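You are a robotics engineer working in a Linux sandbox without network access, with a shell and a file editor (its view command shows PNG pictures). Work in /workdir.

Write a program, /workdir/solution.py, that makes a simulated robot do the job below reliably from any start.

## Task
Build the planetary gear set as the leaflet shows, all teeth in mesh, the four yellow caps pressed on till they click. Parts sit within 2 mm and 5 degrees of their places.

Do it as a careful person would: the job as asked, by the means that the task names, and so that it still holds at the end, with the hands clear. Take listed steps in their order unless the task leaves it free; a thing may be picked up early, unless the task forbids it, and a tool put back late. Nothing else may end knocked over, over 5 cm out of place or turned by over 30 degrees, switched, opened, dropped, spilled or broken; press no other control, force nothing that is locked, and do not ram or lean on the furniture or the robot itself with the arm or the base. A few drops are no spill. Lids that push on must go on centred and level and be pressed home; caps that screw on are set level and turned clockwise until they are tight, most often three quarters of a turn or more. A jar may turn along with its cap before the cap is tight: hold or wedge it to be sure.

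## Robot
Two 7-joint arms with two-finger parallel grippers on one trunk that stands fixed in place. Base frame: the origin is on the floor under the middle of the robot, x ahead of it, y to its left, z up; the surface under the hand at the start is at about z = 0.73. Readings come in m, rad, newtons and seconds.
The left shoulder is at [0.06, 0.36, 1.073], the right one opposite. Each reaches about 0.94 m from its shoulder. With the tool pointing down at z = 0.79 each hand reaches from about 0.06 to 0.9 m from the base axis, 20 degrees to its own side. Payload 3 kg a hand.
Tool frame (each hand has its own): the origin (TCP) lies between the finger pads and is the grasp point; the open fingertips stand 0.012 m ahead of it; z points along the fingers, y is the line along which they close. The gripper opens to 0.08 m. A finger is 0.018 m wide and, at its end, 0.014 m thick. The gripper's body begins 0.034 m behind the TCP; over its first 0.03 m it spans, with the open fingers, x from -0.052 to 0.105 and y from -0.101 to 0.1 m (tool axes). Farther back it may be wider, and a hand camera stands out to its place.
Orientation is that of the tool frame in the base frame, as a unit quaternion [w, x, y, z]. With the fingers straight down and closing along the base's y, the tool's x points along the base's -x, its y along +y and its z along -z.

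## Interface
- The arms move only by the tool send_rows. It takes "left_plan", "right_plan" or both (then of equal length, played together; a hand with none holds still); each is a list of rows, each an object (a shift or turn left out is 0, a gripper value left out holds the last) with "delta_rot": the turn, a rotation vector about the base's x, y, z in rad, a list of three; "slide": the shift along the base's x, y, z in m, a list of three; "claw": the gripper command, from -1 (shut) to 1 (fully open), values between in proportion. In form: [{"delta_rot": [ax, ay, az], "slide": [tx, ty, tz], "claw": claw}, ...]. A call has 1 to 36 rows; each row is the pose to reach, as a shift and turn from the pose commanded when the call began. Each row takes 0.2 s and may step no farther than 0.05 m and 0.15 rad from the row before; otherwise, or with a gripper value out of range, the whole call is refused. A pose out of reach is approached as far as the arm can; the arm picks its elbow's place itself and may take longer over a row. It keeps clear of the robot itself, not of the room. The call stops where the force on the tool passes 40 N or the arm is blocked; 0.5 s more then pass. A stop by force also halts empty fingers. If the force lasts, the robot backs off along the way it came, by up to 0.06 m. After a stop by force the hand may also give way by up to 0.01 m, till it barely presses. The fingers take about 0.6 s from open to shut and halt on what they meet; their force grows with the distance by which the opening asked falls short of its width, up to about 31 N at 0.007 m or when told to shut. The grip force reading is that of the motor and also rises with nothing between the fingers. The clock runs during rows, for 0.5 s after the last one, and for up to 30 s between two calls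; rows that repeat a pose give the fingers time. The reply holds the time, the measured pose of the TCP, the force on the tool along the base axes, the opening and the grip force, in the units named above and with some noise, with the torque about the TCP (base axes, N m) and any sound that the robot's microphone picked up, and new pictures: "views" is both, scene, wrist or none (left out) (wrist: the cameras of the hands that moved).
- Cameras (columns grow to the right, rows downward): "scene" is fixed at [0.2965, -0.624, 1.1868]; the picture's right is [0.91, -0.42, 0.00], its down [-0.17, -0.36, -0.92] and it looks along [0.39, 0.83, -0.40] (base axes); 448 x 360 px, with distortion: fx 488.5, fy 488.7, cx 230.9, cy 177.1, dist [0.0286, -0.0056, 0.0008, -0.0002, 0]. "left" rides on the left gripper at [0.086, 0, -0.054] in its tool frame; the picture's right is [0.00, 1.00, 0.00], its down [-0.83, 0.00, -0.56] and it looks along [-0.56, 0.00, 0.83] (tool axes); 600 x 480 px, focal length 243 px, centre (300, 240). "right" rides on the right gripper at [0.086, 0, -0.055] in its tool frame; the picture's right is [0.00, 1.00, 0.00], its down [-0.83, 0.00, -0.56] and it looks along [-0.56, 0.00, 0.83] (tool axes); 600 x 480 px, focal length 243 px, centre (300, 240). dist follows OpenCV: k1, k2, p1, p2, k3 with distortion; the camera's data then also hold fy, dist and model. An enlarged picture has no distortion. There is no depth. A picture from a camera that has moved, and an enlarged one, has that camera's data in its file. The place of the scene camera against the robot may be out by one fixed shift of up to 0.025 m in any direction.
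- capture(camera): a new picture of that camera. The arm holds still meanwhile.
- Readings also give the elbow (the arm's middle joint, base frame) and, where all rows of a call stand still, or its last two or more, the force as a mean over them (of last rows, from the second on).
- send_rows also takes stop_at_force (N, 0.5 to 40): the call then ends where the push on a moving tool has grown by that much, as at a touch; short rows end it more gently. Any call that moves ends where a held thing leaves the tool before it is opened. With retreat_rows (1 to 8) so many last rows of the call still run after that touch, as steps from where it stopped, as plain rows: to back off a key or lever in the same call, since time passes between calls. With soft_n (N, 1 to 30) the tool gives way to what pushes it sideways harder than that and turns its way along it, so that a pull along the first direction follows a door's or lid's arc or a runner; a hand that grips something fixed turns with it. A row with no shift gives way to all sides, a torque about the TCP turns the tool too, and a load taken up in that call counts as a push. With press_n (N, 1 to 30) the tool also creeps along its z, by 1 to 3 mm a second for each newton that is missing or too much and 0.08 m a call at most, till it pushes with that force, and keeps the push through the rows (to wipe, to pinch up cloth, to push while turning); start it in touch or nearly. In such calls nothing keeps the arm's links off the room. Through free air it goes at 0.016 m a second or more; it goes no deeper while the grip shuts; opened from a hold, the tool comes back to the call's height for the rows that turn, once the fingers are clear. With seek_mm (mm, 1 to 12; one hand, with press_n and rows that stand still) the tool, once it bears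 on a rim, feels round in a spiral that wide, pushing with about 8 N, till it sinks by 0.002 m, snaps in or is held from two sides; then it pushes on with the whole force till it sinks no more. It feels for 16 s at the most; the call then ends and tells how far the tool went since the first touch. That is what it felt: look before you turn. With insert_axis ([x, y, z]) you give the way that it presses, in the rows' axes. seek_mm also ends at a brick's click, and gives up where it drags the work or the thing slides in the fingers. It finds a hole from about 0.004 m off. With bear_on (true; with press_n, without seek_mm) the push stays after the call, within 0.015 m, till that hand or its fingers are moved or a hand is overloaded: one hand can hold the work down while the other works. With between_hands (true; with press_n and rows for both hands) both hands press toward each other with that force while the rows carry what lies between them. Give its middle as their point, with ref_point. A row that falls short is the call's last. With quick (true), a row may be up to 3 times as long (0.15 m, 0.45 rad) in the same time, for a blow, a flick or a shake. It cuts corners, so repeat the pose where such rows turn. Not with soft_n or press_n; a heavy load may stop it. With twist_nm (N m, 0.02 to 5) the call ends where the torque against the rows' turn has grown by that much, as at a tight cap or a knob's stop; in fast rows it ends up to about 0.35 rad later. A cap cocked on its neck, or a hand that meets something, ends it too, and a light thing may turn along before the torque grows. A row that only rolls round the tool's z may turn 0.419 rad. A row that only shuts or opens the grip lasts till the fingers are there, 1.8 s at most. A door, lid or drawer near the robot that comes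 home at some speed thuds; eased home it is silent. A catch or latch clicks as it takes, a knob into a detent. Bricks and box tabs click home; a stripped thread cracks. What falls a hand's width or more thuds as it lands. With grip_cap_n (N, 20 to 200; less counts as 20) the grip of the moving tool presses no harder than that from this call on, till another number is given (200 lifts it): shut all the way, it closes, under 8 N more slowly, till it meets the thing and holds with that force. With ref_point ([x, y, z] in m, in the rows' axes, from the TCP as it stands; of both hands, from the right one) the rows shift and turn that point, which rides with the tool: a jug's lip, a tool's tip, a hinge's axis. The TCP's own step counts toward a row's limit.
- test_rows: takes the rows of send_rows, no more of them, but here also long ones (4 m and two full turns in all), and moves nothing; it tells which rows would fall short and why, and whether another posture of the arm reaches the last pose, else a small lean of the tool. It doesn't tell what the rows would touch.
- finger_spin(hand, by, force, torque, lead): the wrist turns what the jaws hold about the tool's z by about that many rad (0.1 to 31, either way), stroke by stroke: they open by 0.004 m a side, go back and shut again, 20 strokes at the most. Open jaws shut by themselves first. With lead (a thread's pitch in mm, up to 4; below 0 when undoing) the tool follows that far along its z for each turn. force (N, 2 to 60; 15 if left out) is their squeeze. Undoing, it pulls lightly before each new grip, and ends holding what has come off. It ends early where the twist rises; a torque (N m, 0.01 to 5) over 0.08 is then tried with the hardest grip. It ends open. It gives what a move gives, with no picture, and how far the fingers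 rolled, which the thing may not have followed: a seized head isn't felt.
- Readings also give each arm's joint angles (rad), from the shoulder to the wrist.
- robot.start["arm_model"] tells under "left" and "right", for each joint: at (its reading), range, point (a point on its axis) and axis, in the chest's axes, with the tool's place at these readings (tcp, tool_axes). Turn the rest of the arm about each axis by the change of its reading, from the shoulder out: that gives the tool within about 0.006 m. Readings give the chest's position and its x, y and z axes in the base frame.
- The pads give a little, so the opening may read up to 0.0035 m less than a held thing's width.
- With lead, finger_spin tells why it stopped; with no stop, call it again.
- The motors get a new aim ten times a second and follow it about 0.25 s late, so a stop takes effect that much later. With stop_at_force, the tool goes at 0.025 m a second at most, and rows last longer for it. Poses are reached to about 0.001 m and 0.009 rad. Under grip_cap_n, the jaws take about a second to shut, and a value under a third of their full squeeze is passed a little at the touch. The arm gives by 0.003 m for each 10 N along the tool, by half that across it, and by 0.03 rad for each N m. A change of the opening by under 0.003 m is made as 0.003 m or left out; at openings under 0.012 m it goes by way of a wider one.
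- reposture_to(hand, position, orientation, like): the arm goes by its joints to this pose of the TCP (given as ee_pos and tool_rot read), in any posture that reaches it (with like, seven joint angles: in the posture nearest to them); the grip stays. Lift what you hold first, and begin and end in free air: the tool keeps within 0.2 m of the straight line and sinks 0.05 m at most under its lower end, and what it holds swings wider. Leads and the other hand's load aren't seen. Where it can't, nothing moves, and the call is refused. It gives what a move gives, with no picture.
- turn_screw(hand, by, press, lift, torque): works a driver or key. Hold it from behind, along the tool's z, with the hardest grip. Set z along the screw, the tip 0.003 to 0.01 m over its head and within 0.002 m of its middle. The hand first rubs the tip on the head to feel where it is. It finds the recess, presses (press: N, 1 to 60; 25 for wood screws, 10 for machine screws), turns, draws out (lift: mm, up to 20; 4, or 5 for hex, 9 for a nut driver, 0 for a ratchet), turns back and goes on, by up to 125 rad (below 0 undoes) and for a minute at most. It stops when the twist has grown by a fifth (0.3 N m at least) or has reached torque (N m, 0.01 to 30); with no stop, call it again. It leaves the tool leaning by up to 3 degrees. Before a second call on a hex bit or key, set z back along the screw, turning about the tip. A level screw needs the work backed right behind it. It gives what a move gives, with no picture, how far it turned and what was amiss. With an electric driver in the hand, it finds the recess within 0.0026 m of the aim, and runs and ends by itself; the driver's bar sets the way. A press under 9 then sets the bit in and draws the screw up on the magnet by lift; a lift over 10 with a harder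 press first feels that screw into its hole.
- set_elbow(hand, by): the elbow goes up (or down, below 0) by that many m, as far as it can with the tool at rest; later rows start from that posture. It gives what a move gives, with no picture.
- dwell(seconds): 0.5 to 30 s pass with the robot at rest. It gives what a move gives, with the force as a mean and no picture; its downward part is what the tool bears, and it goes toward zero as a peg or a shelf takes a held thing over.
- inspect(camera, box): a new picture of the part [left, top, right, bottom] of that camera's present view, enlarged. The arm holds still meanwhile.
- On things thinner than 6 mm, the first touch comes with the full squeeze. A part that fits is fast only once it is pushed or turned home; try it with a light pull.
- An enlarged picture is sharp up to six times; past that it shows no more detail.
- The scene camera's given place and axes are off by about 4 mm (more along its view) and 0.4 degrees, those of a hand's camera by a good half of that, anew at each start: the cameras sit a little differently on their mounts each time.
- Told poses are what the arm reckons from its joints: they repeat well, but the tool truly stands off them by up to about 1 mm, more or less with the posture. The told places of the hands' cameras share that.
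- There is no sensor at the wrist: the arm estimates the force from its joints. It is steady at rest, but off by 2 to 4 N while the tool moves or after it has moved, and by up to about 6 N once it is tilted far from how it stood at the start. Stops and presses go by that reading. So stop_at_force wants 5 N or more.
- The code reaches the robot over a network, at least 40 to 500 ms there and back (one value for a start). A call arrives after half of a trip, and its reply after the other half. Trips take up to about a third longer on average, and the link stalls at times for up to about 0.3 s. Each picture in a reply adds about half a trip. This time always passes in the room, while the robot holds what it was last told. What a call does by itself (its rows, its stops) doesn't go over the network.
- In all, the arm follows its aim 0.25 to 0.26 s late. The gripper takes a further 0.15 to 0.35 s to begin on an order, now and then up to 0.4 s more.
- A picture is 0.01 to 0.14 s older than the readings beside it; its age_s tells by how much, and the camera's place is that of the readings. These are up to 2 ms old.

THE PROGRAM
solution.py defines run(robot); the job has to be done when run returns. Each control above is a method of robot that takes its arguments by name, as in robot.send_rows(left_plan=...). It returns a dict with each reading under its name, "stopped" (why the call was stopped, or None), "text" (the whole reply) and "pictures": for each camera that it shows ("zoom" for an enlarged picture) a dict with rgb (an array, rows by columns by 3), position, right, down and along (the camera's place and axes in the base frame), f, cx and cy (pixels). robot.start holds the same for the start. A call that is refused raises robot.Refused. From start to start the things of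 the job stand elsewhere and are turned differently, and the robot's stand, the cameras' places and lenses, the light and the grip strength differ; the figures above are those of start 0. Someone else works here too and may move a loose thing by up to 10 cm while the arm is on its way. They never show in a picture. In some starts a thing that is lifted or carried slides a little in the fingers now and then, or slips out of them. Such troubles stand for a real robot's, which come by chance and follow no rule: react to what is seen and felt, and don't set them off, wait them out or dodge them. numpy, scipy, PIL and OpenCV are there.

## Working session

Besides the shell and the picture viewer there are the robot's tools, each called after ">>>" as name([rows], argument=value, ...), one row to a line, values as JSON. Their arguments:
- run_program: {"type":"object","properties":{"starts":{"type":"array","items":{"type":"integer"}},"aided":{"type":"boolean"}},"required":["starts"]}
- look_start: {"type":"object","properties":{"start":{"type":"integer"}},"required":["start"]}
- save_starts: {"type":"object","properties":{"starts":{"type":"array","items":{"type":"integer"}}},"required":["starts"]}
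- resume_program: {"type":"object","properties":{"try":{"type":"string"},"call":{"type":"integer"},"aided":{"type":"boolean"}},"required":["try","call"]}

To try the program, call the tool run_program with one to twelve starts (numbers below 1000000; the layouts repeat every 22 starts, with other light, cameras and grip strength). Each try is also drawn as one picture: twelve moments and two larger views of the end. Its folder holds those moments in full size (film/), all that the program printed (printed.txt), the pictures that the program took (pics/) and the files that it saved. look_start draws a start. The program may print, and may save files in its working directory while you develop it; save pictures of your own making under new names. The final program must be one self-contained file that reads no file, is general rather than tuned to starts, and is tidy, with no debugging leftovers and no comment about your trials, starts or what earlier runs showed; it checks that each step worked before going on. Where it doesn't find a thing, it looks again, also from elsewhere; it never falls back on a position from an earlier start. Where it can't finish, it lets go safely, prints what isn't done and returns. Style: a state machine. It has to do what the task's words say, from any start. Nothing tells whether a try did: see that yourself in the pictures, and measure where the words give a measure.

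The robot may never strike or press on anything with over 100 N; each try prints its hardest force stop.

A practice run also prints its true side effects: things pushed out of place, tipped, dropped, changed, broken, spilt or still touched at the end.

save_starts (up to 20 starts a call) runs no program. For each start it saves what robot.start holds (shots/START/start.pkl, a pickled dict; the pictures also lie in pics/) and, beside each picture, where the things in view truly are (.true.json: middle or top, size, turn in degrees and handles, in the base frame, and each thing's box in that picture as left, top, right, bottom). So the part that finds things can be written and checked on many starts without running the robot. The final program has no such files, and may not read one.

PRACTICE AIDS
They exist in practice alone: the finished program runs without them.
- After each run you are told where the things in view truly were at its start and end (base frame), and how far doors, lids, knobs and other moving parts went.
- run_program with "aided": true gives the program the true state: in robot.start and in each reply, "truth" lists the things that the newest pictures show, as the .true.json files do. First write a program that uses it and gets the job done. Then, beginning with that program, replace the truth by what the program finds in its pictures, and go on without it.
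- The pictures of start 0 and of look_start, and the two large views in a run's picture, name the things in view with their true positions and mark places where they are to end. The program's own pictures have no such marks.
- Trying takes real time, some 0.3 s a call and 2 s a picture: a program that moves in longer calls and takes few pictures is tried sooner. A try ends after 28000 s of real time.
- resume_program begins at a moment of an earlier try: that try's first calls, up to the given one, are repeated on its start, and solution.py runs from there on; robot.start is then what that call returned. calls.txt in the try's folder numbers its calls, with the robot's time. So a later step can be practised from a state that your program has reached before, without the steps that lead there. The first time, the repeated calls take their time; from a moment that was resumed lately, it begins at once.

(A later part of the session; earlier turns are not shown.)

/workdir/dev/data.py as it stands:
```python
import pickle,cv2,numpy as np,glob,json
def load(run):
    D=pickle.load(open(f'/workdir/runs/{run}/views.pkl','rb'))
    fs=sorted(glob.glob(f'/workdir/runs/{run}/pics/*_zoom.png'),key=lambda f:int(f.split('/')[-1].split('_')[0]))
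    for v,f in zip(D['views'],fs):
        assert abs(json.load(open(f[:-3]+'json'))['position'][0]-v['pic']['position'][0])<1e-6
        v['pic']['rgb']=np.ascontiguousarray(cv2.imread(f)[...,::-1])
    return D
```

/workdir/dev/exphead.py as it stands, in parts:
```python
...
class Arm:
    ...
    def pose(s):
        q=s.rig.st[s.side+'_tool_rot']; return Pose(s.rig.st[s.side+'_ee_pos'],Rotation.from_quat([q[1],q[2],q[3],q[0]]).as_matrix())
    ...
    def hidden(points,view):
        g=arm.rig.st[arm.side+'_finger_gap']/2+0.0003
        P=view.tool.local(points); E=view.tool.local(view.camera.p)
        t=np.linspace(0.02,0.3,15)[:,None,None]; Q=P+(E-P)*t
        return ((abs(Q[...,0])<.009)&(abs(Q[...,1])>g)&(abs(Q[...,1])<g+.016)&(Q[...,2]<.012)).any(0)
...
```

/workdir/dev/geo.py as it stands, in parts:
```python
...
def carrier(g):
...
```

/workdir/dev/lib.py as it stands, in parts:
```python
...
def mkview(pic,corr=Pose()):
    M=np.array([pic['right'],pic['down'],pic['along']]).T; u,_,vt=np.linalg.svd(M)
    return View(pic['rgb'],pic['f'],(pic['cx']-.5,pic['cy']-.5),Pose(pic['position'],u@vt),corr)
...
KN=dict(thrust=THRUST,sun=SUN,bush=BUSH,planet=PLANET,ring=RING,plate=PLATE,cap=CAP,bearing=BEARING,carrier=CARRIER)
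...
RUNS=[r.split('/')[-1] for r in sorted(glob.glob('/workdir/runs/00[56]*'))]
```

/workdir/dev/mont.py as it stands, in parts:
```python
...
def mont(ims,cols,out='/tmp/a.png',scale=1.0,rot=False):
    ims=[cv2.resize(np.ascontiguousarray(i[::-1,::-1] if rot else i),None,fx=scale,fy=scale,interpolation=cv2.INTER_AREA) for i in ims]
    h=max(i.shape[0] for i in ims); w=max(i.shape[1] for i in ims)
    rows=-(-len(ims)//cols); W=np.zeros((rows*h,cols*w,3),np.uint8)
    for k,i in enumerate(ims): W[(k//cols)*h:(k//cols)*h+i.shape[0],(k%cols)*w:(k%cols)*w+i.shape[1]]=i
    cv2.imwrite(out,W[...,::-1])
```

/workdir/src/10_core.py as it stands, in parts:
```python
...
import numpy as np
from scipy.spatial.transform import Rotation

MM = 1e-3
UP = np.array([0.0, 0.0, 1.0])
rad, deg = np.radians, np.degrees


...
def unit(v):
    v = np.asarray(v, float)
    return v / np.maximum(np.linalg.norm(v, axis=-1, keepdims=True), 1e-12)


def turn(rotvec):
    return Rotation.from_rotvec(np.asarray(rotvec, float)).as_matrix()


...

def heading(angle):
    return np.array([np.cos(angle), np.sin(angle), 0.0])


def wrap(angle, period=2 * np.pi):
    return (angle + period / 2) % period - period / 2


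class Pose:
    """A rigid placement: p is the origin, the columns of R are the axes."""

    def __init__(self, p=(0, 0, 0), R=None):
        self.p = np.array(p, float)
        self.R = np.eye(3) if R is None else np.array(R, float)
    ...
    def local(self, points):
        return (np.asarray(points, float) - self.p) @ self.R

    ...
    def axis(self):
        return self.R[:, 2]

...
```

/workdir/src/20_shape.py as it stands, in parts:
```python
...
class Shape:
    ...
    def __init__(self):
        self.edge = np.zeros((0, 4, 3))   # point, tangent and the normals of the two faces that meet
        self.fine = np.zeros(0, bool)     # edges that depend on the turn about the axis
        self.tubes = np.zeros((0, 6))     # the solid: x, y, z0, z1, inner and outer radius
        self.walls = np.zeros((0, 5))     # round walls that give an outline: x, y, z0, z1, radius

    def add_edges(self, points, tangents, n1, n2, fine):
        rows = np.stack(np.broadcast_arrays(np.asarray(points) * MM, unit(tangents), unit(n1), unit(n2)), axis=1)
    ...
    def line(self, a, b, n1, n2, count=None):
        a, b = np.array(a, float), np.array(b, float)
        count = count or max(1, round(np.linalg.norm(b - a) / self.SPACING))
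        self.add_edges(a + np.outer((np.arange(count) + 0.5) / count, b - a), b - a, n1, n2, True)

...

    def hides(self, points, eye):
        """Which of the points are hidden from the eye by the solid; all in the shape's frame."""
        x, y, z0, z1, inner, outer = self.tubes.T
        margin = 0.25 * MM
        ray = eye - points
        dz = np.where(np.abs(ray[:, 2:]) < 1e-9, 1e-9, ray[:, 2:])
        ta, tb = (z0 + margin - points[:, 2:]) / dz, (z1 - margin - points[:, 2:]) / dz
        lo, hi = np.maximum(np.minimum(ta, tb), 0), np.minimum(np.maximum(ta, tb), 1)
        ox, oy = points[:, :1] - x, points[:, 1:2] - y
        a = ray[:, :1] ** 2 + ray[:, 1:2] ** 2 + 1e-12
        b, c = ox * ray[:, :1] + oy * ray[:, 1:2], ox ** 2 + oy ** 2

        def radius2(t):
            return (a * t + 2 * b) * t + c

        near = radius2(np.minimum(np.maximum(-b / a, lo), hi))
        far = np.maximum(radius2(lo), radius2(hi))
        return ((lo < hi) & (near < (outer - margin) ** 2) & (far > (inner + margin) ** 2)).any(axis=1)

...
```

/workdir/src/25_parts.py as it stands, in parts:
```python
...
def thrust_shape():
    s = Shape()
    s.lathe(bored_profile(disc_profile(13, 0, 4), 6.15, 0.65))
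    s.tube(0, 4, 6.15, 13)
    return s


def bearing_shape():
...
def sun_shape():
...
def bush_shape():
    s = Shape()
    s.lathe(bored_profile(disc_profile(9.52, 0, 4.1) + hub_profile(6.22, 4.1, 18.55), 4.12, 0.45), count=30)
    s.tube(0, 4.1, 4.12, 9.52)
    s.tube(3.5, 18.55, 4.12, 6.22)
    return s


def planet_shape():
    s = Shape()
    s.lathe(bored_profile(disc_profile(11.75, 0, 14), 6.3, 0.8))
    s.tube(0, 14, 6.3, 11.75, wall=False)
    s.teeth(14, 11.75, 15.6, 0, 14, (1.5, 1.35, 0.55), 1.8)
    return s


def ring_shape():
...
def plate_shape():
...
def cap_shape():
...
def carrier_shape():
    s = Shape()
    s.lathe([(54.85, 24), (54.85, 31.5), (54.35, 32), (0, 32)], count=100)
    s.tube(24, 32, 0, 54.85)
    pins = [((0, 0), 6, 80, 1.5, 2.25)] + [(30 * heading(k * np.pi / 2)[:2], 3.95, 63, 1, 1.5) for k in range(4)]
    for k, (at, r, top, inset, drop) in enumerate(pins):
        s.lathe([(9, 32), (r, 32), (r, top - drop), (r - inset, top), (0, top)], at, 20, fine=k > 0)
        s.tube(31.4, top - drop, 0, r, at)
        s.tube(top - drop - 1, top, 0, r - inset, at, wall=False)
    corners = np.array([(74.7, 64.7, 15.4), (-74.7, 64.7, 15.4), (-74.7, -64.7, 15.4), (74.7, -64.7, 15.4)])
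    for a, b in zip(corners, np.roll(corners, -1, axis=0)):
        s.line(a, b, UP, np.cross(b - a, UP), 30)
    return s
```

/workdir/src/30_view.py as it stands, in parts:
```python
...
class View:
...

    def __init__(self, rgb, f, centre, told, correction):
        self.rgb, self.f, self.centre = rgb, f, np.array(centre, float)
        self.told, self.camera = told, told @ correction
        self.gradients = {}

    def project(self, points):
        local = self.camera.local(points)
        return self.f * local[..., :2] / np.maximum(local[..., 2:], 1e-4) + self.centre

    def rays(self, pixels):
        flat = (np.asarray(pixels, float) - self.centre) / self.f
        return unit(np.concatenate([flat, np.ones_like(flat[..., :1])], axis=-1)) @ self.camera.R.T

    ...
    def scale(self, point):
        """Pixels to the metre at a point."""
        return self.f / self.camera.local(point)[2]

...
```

View /tmp/a.png

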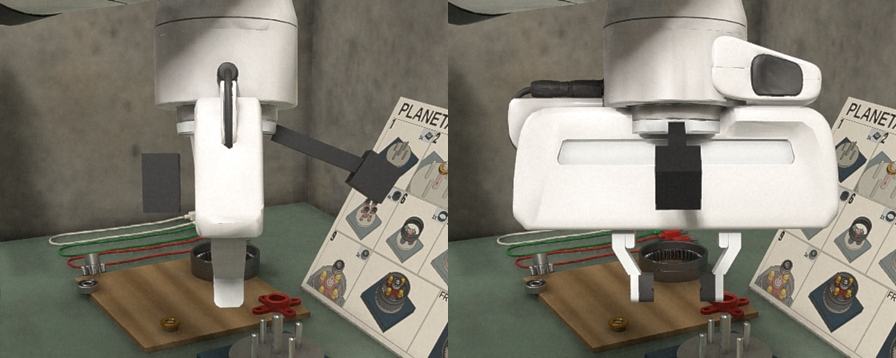

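```bash
cd /workdir && python3 - <<'E'
s=open('src/10_core.py').read()
s=s.replace("rad, deg = np.radians, np.degrees\n","""DOWN = np.diag([-1.0, 1.0, -1.0])   # the tool with its fingers straight down
TABLE = 0.73
BOARD = TABLE + 9 * MM
rad, deg = np.radians, np.degrees
""")
s=s.replace('''def heading(angle):
    return np.array([np.cos(angle), np.sin(angle), 0.0])
''','''def heading(angle):
    return np.array([np.cos(angle), np.sin(angle), 0.0])


def span(a, b, step):
    """Values from a to b, both included, at most a step apart."""
    return np.linspace(a, b, 1 + int(np.ceil(abs(b - a) / step - 1e-9)))


def lattice(*axes):
    """Every combination of the values on the axes, one to a row."""
    return np.stack(np.meshgrid(*axes, indexing='ij'), axis=-1).reshape(-1, len(axes)).astype(float)
''')
open('src/10_core.py','w').write(s)
s=open('src/20_shape.py').read()
s=s.replace("""outline: x, y, z0, z1, radius
""","""outline: x, y, z0, z1, radius
        self.flats = np.zeros((0, 3))     # points on faces that belong to no tube
""")
s=s.replace('''    def hides(self''','''    def surface(self):
        """Points about a millimetre apart all over the solid."""
        points = [self.flats]
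        for x, y, z0, z1, inner, outer in self.tubes:
            ends = [(r, z) for r in span(inner, outer, MM) for z in (z0, z1)]
            for r, z in ends + [(outer, z) for z in span(z0, z1, MM)]:
                angle = np.linspace(0, 2 * np.pi, 4 + int(2 * np.pi * r / MM))
                points.append(np.column_stack([x + r * np.cos(angle), y + r * np.sin(angle), z + 0 * angle]))
        return np.concatenate(points)

    def hides(self''')
open('src/20_shape.py','w').write(s)
s=open('src/25_parts.py').read()
s=s.replace("""        s.line(a, b, UP, np.cross(b - a, UP), 30)
""","""        s.line(a, b, UP, np.cross(b - a, UP), 30)
    s.flats = lattice(span(-75, 75, 1), span(-65, 65, 1), [15.4]) * MM
""")
open('src/25_parts.py','w').write(s)
E
cat > src/27_kinds.py <<'E'
class Band:
    """A stretch of a part's wall that the pads can hold: half its width, its ends and how far off the axis."""

    def __init__(self, half, low, high, offset=0.0, cost=0.0):
        self.half, self.low, self.high, self.offset = np.array([half, low, high, offset]) * MM
        self.cost = cost


class Kind:
    """What is known of one sort of part. Lengths are given in mm and kept in m."""

    def __init__(self, name, shape, colour, radius, height, seat=0, bands=(), count=1, period=0.0, phases=1,
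                 two_sided=False, max_tilt=180):
        self.name, self.shape, self.colour, self.bands, self.count = name, shape, colour, bands, count
        self.radius, self.height = radius * MM, height * MM
        self.seat = seat * MM             # height of its foot over the table when it is in place
        self.period = period              # turn about the axis after which it looks the same; 0: any
        self.phases = phases              # how many turns within a period a search tries
        self.two_sided = two_sided        # either end may be up
        self.max_tilt = rad(90 if two_sided else max_tilt)
        self.size = np.hypot(self.radius, self.height / 2)
        self.surface = shape.surface()
        self.outline = self.surface[ConvexHull(self.surface).vertices]

    def middle(self, pose):
        return pose.p + pose.axis * self.height / 2

    def with_middle(self, point, R):
        return Pose(point - R[:, 2] * self.height / 2, R)

    def end_for_end(self, pose):
        return self.with_middle(self.middle(pose), pose.R * [1, -1, -1])

    def righted(self, pose):
        """The same placement, described with the axis upward where either end will do."""
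        return self.end_for_end(pose) if self.two_sided and pose.axis[2] < 0 else pose


CARRIER = Kind('carrier', carrier_shape(), 'blue', 55, 80, period=np.pi)
THRUST = Kind('thrust ring', thrust_shape(), 'brass', 13, 4, 32, [Band(13, 0, 4)], two_sided=True)
SUN = Kind('sun gear', sun_shape(), 'grey', 17.6, 31, 36, [Band(11, 14, 30.5), Band(17.6, 0, 14, cost=1)],
           period=np.pi / 8)
BUSH = Kind('bush', bush_shape(), 'copper', 9.52, 18.55, 32, [Band(6.22, 4.1, 18.1), Band(9.52, 0, 4.1, cost=1.5)],
            count=4)
PLANET = Kind('planet gear', planet_shape(), 'grey', 15.6, 14, 36, [Band(15.6, 1.5, 12.5)], count=4,
              period=np.pi / 7, phases=4, two_sided=True)
RING = Kind('ring gear', ring_shape(), 'grey', 52, 29.75, 32, [Band(1.93, 18, 29.5, side) for side in (50.07, -50.07)],
            period=np.pi / 22, max_tilt=30)
PLATE = Kind('carrier plate', plate_shape(), 'red', 38.5, 15, 50, [Band(16.5, 4.8, 15)],
             period=np.pi / 2, phases=12, max_tilt=35)
CAP = Kind('cap', cap_shape(), 'yellow', 7.5, 13, 55.5, [Band(7.5, 0.4, 11)], count=4)
BEARING = Kind('pilot bearing', bearing_shape(), 'grey', 16, 10, 67, [Band(15.95, 0.4, 9.6)], two_sided=True)
LEAFLET_ORDER = (THRUST, SUN, BUSH, PLANET, RING, PLATE, CAP, BEARING)


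class Part:
    def __init__(self, kind, pose):
        self.kind, self.pose = kind, kind.righted(pose)

    @property
    def middle(self):
        return self.kind.middle(self.pose)

    def hides(self, points, view):
        return self.kind.shape.hides(self.pose.local(points), self.pose.local(view.camera.p))


E
sed -i 's/^from scipy.spatial.transform import Rotation/from scipy.spatial import ConvexHull\nfrom scipy.spatial.transform import Rotation/' src/10_core.py
cat > src/40_chart.py <<'E'
# ---------------------------------------------------------------- the bench seen from above

COLOURS = {   # log(red / green) and log(blue / green), less those of the table top, and their spreads
    'table': (0.0, 0.0, 0.04, 0.05), 'wood': (0.33, -0.26, 0.05, 0.08), 'brass': (0.42, -0.75, 0.08, 0.18),
    'yellow': (0.32, -1.3, 0.08, 0.3), 'copper': (0.65, -0.48, 0.15, 0.2), 'red': (1.15, -0.1, 0.25, 0.15),
    'grey': (0.15, 0.06, 0.06, 0.1), 'blue': (-0.3, 0.4, 0.2, 0.15), 'other': (0.0, 0.0, 3.0, 3.0)}
LABEL = {name: index for index, name in enumerate(('unseen', *COLOURS, 'known'))}
CORNER, CELLS = np.array([0.1, -0.8]), (1050, 1750)   # all maps have rows along x and 1 mm cells


def cell_of(points):
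    index = np.rint((points[..., :2] - CORNER) / MM).astype(np.int32)
    return np.clip(index[..., 0], 0, CELLS[0] - 1), np.clip(index[..., 1], 0, CELLS[1] - 1)


def place_of(row, column, z):
    return np.array([*(CORNER + np.array([row, column]) * MM), z])


def disc(radius):
    return cv2.getStructuringElement(cv2.MORPH_ELLIPSE, (2 * round(radius / MM) + 1,) * 2)


def opened(mask, width):
    """The mask without all that is narrower than the width."""
    kernel = np.ones((round(width / MM) // 2 * 2 + 1,) * 2, np.uint8)
    return cv2.morphologyEx(mask.astype(np.uint8), cv2.MORPH_OPEN, kernel) > 0


def outlines(mask):
    return cv2.findContours(mask.astype(np.uint8), cv2.RETR_EXTERNAL, cv2.CHAIN_APPROX_SIMPLE)[0]


def chroma(rgb):
    light = np.log(cv2.GaussianBlur(rgb.astype(np.float32), (0, 0), 0.8) + 6)
    return light[..., ::2] - light[..., 1:2]


def table_chroma(views):
    """The greenest of the colours that fill much of the pictures: what this camera makes of the table top."""
    pixels = np.concatenate([chroma(view.rgb)[::6, ::6].reshape(-1, 2) for view in views])
    modes = []
    for centre in pixels[::len(pixels) // 60]:
        for _ in range(4):
            near = np.abs(pixels - centre).max(axis=1) < 0.05
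            centre = pixels[near].mean(axis=0)
        modes.append((near.mean(), centre))
    most = max(share for share, _ in modes)
    return min((centre for share, centre in modes if share > 0.3 * most), key=lambda centre: centre[0])


def colour_labels(view, known=()):
    """The colour of each pixel, with the known parts blotted out."""
    model = np.array(list(COLOURS.values()), np.float32)
    if view.labels is None:
        apart = ((chroma(view.rgb) - view.table_chroma)[..., None, :] - model[:, :2]) / model[:, 2:]
        view.labels = 1 + np.argmin((apart ** 2).sum(axis=-1) + 2 * np.log(model[:, 2:].prod(axis=1)), axis=-1)
    labels = view.labels.astype(np.uint8)
    for part in known:
        if view.camera.local(part.middle)[2] > 2 * part.kind.size:
            hull = cv2.convexHull(view.project(part.pose(part.kind.outline)).astype(np.int32))
            cv2.fillConvexPoly(labels, hull, LABEL['known'])
            cv2.polylines(labels, [hull], True, LABEL['known'], 2 + round(5 * MM * view.scale(part.middle)))
    return labels


def from_above(view, image, z):
    """An image of the view's size, laid out on the map as if all of it lay at the height z."""
    K = np.array([[view.f, 0, view.centre[0]], [0, view.f, view.centre[1]], [0, 0, 1]])
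    plane = np.column_stack([[0, MM, 0], [MM, 0, 0], place_of(0, 0, z) - view.camera.p])
    return cv2.warpPerspective(image, K @ view.camera.R.T @ plane, CELLS[::-1],
                               flags=cv2.INTER_NEAREST | cv2.WARP_INVERSE_MAP)


def chart(views, z, known=()):
    """The map of colours, each cell taken from the view that looks at it most closely and steeply."""
    labels, best = np.zeros(CELLS, np.uint8), np.zeros(CELLS, np.float32)
    for view in views:
        height, width = view.rgb.shape[:2]
        steepness = -view.rays(np.dstack(np.meshgrid(np.arange(width), np.arange(height))))[..., 2]
        worth = from_above(view, (view.f * steepness ** 3 / (view.camera.p[2] - z)).astype(np.float32), z)
        better = worth > best
        best[better] = worth[better]
        labels[better] = from_above(view, colour_labels(view, known), z)[better]
    return labels


def carrier_guesses(views):
    """Rough poses of the carrier from the blue patches of its base's size, the nearest first."""
    blue = opened(chart(views, TABLE + 12 * MM) == LABEL['blue'], 7 * MM).astype(np.uint8)
    poses = []
    for outline in outlines(cv2.morphologyEx(blue, cv2.MORPH_CLOSE, disc(15 * MM))):
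        (column, row), sides, angle = cv2.minAreaRect(outline)
        if 105 < min(sides) and max(sides) < 200:
            poses.append(Pose(place_of(row, column, TABLE), turn(UP * -rad(angle))))
    return sorted(poses, key=lambda pose: pose.p[0])


def coloured_spots(view, kind, known):
    """Places in the view that have the colour and about the size of the kind, each with a score up to 1."""
    z = TABLE + 6 * MM + kind.height / 2
    labels = from_above(view, colour_labels(view, known), z)
    column, row, width, height = cv2.boundingRect(labels)
    mask = (labels[row:row + height, column:column + width] == LABEL[kind.colour]).astype(np.float32)
    radius = 0.7 * kind.radius if kind is PLATE else kind.radius
    r = np.hypot(*np.meshgrid(*[span(-radius - 12 * MM, radius + 12 * MM, MM)] * 2))
    body = (r < radius) & (r > (radius - 8 * MM if kind is RING else 0))
    rim = (r > radius + 5 * MM) & (r < radius + 12 * MM)
    score = cv2.filter2D(mask, -1, (body / body.sum() - rim / rim.sum()).astype(np.float32),
                         borderType=cv2.BORDER_CONSTANT)
    peaks = (score > 0.3) & (score == cv2.dilate(score, np.ones((21, 21), np.uint8)))
    return [(float(score[i, j]), place_of(row + i, column + j, z)) for i, j in np.argwhere(peaks)]


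class Relief:
    """A map of heights that tells how far things stay clear and what is hidden."""

    def __init__(self, heights):
        self.heights = cv2.morphologyEx(heights, cv2.MORPH_CLOSE, np.ones((3, 3), np.uint8))
        self.widened = {0: self.heights}

    def over(self, points, margin=0):
        """Height of the points over all that lies within the margin of them."""
        if margin not in self.widened:
            self.widened[margin] = cv2.dilate(self.heights, disc(margin))
        return points[..., 2] - self.widened[margin][cell_of(points)]

    def clearance(self, p, R, points, margin):
        """For each of many placements (origins p, axes R) of some points, the least height over the relief."""
        least = [self.over(p[i:i + 400, None] + points @ R[i:i + 400].transpose(0, 2, 1), margin).min(axis=1)
                 for i in range(0, len(p), 400)]
        return np.concatenate(least + [np.zeros(0)])

    def hides(self, points, view):
        ray = points + unit(view.camera.p - points) * span(2 * MM, 70 * MM, 2 * MM)[:, None, None]
        return (self.over(ray) < -1.5 * MM).any(axis=0)


class Bench:
    """All that is known of the bench: what is fixed on it, the carrier with its parts, and the loose parts."""

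    LEAFLET_SLOPE = 2.0
    CABLE_HEIGHT = 12 * MM

    def __init__(self):
        self.ground = np.full(CELLS, TABLE, np.float32)   # table, boards, leaflet and walls
        self.top = np.ones(CELLS, bool)                   # where the table top is
        self.bare = np.zeros(CELLS, bool)                 # where it was seen with nothing on it
        self.clutter = np.zeros(CELLS, bool)              # cables and whatever else is no known part
        self.carrier = None
        self.seats = []                                   # (kind, pin) of the parts that are in place
        self.loose = []
        self.posts = []                                   # where the thrust ring's stand is

    def seat(self, kind, pin):
        offset = np.zeros(3) if pin is None else 30 * MM * heading(pin * np.pi / 2)
        return self.carrier.pose @ Pose(offset + UP * kind.seat)

    def assembly(self):
        return [self.carrier] + [Part(kind, self.seat(kind, pin)) for kind, pin in self.seats]

    def parts(self):
        return self.assembly() + self.loose

    def map_fixtures(self, views):
        """Takes all that is bulky and rises behind the table top for the slanted leaflet or a wall."""
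        labels = chart(views, TABLE, self.parts())
        plain = np.isin(labels, [LABEL['table'], LABEL['wood'], LABEL['known']]).astype(np.uint8)
        bulky = opened(cv2.medianBlur(plain, 7) == 0, 50 * MM)
        _, regions = cv2.connectedComponents((~bulky).astype(np.uint8))
        self.top = regions == regions[cell_of(self.carrier.pose.p)]
        behind = np.cumsum(~self.top & (np.cumsum(self.top, axis=0) > 0), axis=0) > 0
        rise = behind * (4 * MM + self.LEAFLET_SLOPE * MM * np.cumsum(behind, axis=0))
        self.ground = (TABLE + np.where(self.top.any(axis=0), rise, 2.0)).astype(np.float32)
        self.top &= ~behind
        self.bare = self.top & (cv2.medianBlur((labels == LABEL['table']).astype(np.uint8), 3) > 0)
        wood = opened(chart(views, BOARD, self.parts()) == LABEL['wood'], 15 * MM) & self.top
        for outline in outlines(wood):
            if cv2.contourArea(outline) > 100 * 100:
                cv2.fillConvexPoly(self.ground, np.rint(cv2.boxPoints(cv2.minAreaRect(outline))).astype(np.int32),
                                   BOARD)

    def map_clutter(self, views):
        labels = chart(views, TABLE + 4 * MM, self.parts())
        strange = opened(~np.isin(labels, [LABEL[name] for name in ('table', 'wood', 'known')]), 3 * MM)
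        self.clutter = np.where(labels > 0, strange, self.clutter) & self.top

    def relief(self, *without, clutter=True):
        heights = self.ground.copy()
        if clutter:
            heights[self.clutter] += self.CABLE_HEIGHT
        points = [part.pose(part.kind.surface) for part in self.parts() if part not in without] + self.posts
        points = np.concatenate(points).astype(np.float32)
        np.maximum.at(heights, cell_of(points), points[:, 2])
        return Relief(heights)

    def free_spot(self):
        """A bare place in front of the carrier, where either hand can put a part down."""
        bare = self.bare & ~self.clutter & (self.relief().heights < TABLE + MM)
        room = cv2.distanceTransform(bare.astype(np.uint8), cv2.DIST_L2, 5)[::5, ::5] * MM
        places = CORNER + np.dstack(np.indices(room.shape)) * 5 * MM
        away = np.linalg.norm(places - [0.45, self.carrier.pose.p[1] / 2], axis=2)
        return np.append(places.reshape(-1, 2)[np.argmax(np.minimum(room, 0.1) - 0.2 * away)], TABLE)


E
python3 - <<'E'
s=open('/workdir/src/30_view.py').read()
s=s.replace("def __init__(self, rgb, f, centre, told, correction):","def __init__(self, rgb, f, centre, told, correction, table_chroma=None):")
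s=s.replace("        self.gradients = {}\n","        self.table_chroma, self.labels, self.gradients = table_chroma, None, {}\n")
open('/workdir/src/30_view.py','w').write(s)
E
cd dev && sed -i "s/^RUNS=/KINDS=LEAFLET_ORDER\nRUNS=/" lib.py && cat > t4.py <<'E'
from lib import *
C=pickle.load(open('/workdir/dev/cal.pkl','rb')); O=pickle.load(open('search.pkl','rb'))
def make(r):
    D=load(r); n=r.split('start')[1]; S=pickle.load(open(f'/workdir/shots/{n}/start.pkl','rb'))
    ov={h:mkview(S['pictures'][h],Pose(*C[r,h][:2])) for h in ('left','right')}
    for v in ov.values(): v.rgb=v.rgb[:300]
    sv=[]
    for v in D['views']:
        if v['tag']=='survey': w=mkview(v['pic'],Pose(*C[r,v['hand']][:2])); w.rgb=w.rgb[:450]; w.hand=v['hand']; sv.append(w)
    for h in ov:
        mine=[ov[h]]+[w for w in sv if w.hand==h]; tc=table_chroma(mine[:2])
        for w in mine: w.table_chroma=tc
    views=list(ov.values())+sv
    t=[t for t in D['things'] if t['name']=='planet carrier'][0]
    B=Bench(); B.carrier=Part(CARRIER,Pose([*t['centre'][:2],.73],turn(UP*rad(t['yaw']))))
    parts=[Part(KN[o['k']],Pose(*o['p'])) for o in O if o['r']==r and o['i']%2==0]
    return B,views,sv,parts
if __name__=='__main__':
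  ims=[]
  for r in sys.argv[1:] or RUNS:
    B,views,sv,parts=make(r); t0=time.time()
    g=carrier_guesses(views[:2]) or carrier_guesses(views); print(r,'car',[((p.p-B.carrier.pose.p)[:2]*1e3,round(deg(wrap(p.yaw-B.carrier.pose.yaw,np.pi/2)),1)) for p in g])
    B.map_fixtures(views); t1=time.time()
    near=cv2.dilate(B.top.astype(np.uint8),disc(.01))>0
    for k in KINDS:
        sp=sorted([s for v in sv for s in coloured_spots(v,k,[B.carrier]) if near[cell_of(s[1])]],key=lambda s:-s[0]); out=[]
        for s,p in sp:
            if all(np.linalg.norm(p-q)>max(.02,k.radius) for _,q in out): out.append((s,p))
        def who(p):
            q=min(parts,key=lambda q:np.linalg.norm((q.middle-p)[:2])); d=np.linalg.norm((q.middle-p)[:2]); return (q.kind.name[:3].upper() if q.kind is k else q.kind.name[:3])+'%d'%(d*1e3) if d<.02 else '-'
        print('  ',k.name[:6],' '.join('%s:%d'%(who(p),s*100) for s,p in out[:12]))
    t2=time.time(); B.loose=parts; B.map_fixtures(views); B.map_clutter(sv); t3=time.time(); R=B.relief(); t4=time.time(); f=B.free_spot(); print('   spot',f,'t %.1f %.1f %.1f %.2f'%(t1-t0,t2-t1,t3-t2,t4-t3))
    im=cv2.applyColorMap((np.sqrt(np.clip((R.heights-TABLE)/.15,0,1))*255).astype(np.uint8),cv2.COLORMAP_JET)[...,::-1].copy(); cv2.circle(im,tuple(int(c) for c in cell_of(f)[::-1]),8,(255,255,255),-1)
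    ims.append(im[150:950,100:1700])
  mont(ims,2,scale=.55,rot=True)
E
python3 t4.py 005_start5 006_start4 006_start18 006_start6 005_start7 006_start13
```

```text
005_start5 car [(array([1.03, 0.6 ]), np.float64(-0.5))]
   thrust THR9:82
   sun ge pla3:76 pil2:71 SUN1:69 pla5:68 -:65 pla3:65 pla3:57 -:55 -:54 -:53 -:52 -:52
   bush BUS1:95 BUS1:93 BUS3:82 BUS6:78 -:70 -:40
   planet PLA8:94 pil0:85 PLA4:85 PLA5:83 sun4:81 PLA1:73 -:62 -:58 -:56 -:55 -:55 -:53
   ring g RIN3:79 -:52
   carrie CAR8:48 -:40
   cap CAP2:98 -:97 CAP3:95 -:86 -:86 -:83
   pilot  pla7:95 pla6:86 pla7:84 PIL1:84 sun4:81 pla1:75 -:62 -:58 -:57 -:55 -:54 -:52
   spot [ 0.46 -0.08  0.73] t 1.8 1.2 1.0 0.01
006_start4 car [(array([-0.92, -1.23]), np.float64(0.1))]
   thrust THR10:80
   sun ge -:77 -:76 pla3:71 pla4:71 -:69 SUN6:69 -:67 -:63 -:61 -:60 -:59 -:59
   bush BUS3:97 BUS1:93 BUS2:91 -:83 BUS8:80 -:38 car4:30
   planet PLA4:95 PLA5:91 -:78 -:74 PLA1:74 sun0:73 pil0:72 -:68 PLA0:67 -:66 -:66 -:64
   ring g RIN11:67 -:41 -:30
   carrie CAR7:49 -:39
   cap -:99 -:97 CAP3:94 -:85 CAP4:85 -:84
   pilot  pla6:94 pla5:93 -:77 -:76 pla2:74 sun1:74 PIL1:70 -:68 -:65 -:65 pla2:65 -:61
   spot [0.49 0.03 0.73] t 1.6 1.2 1.0 0.01
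006_start18 car [(array([-1.04, -3.27]), np.float64(-0.4))]
   thrust THR4:83
   sun ge SUN3:87 -:76 pla3:72 -:71 -:71 pil2:71 -:66 -:64 pla9:63 pla3:61 -:60 -:58
   bush BUS2:96 BUS1:96 BUS9:93 BUS5:79 -:75 -:41 car2:35
   planet sun2:95 PLA7:93 pil2:88 PLA0:79 PLA2:77 -:77 -:76 -:71 PLA1:68 -:66 -:60 -:59
   ring g RIN8:75 -:50 -:32
   carrie CAR15:64 -:39
   cap -:98 CAP4:98 -:97 CAP6:97 -:84 -:83 -:35
   pilot  sun2:95 pla9:94 PIL3:88 pla3:82 pla4:78 -:77 -:75 -:71 pla1:70 -:67 -:61 -:58
   spot [0.44 0.09 0.73] t 1.7 1.2 1.0 0.01
006_start6 car [(array([-2. , -0.5]), np.float64(0.0))]
   thrust THR10:82
   sun ge SUN5:82 -:76 -:76 -:75 pil10:74 -:73 -:71 -:69 -:63 pla8:63 -:62 -:62
   bush BUS0:95 BUS2:95 BUS3:92 BUS5:85
   planet pil1:88 PLA1:81 sun5:79 -:77 -:77 PLA1:74 -:73 -:73 -:72 -:71 -:66 -:66
   ring g RIN7:69
   carrie CAR9:67 -:38
   cap CAP2:99 CAP4:99 -:99 -:95 -:85 -:83 -:72 -:67
   pilot  PIL0:89 pla1:82 sun8:80 -:77 -:76 pla5:75 -:73 -:73 -:71 -:70 -:66 -:66
   spot [0.46 0.06 0.73] t 1.7 1.2 0.9 0.01
005_start7 car [(array([-4.11, -0.68]), np.float64(-1.0))]
   thrust THR5:82
   sun ge SUN1:86 pil4:77 pla3:71 pla8:69 pla7:64 -:64 -:60 pla4:55 -:54 -:54 -:54 -:54
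   bush BUS1:97 BUS2:95 BUS2:93 BUS8:89 -:70 -:45 -:35
   planet PLA5:93 pil4:91 PLA6:91 sun8:89 PLA1:81 PLA1:72 -:62 -:61 -:61 -:58 -:56 -:56
   ring g RIN8:72 -:50 -:34 -:31 -:30
   carrie CAR10:66 -:38
   cap -:98 -:98 CAP0:97 CAP1:94 -:85 -:85
   pilot  pla7:93 pla9:92 PIL6:90 sun8:88 pla4:81 pla1:74 -:62 -:61 -:60 -:59 -:56 -:56
   spot [0.45 0.03 0.73] t 1.7 1.3 1.1 0.01
006_start13 car [(array([-0.37,  0.51]), np.float64(0.2))]
   thrust THR6:82
   sun ge pil7:80 SUN2:75 -:74 -:71 -:69 -:69 -:69 -:68 -:65 -:63 -:62 -:61
   bush BUS5:97 BUS1:95 BUS2:95 BUS1:94 -:77 -:44
   planet pil1:92 -:80 -:80 -:77 sun8:74 PLA2:74 PLA1:73 -:73 PLA0:72 -:72 -:71 -:70
   ring g RIN5:54 -:37 -:36 -:33
   carrie CAR5:57 -:39
   cap -:98 CAP3:98 -:97 -:84 CAP2:84 -:81
   pilot  PIL0:93 -:81 -:80 -:76 pla1:75 pla3:75 sun10:74 -:73 pla2:73 -:71 -:70 -:70
   spot [ 0.49 -0.03  0.73] t 1.7 1.3 1.1 0.01
```

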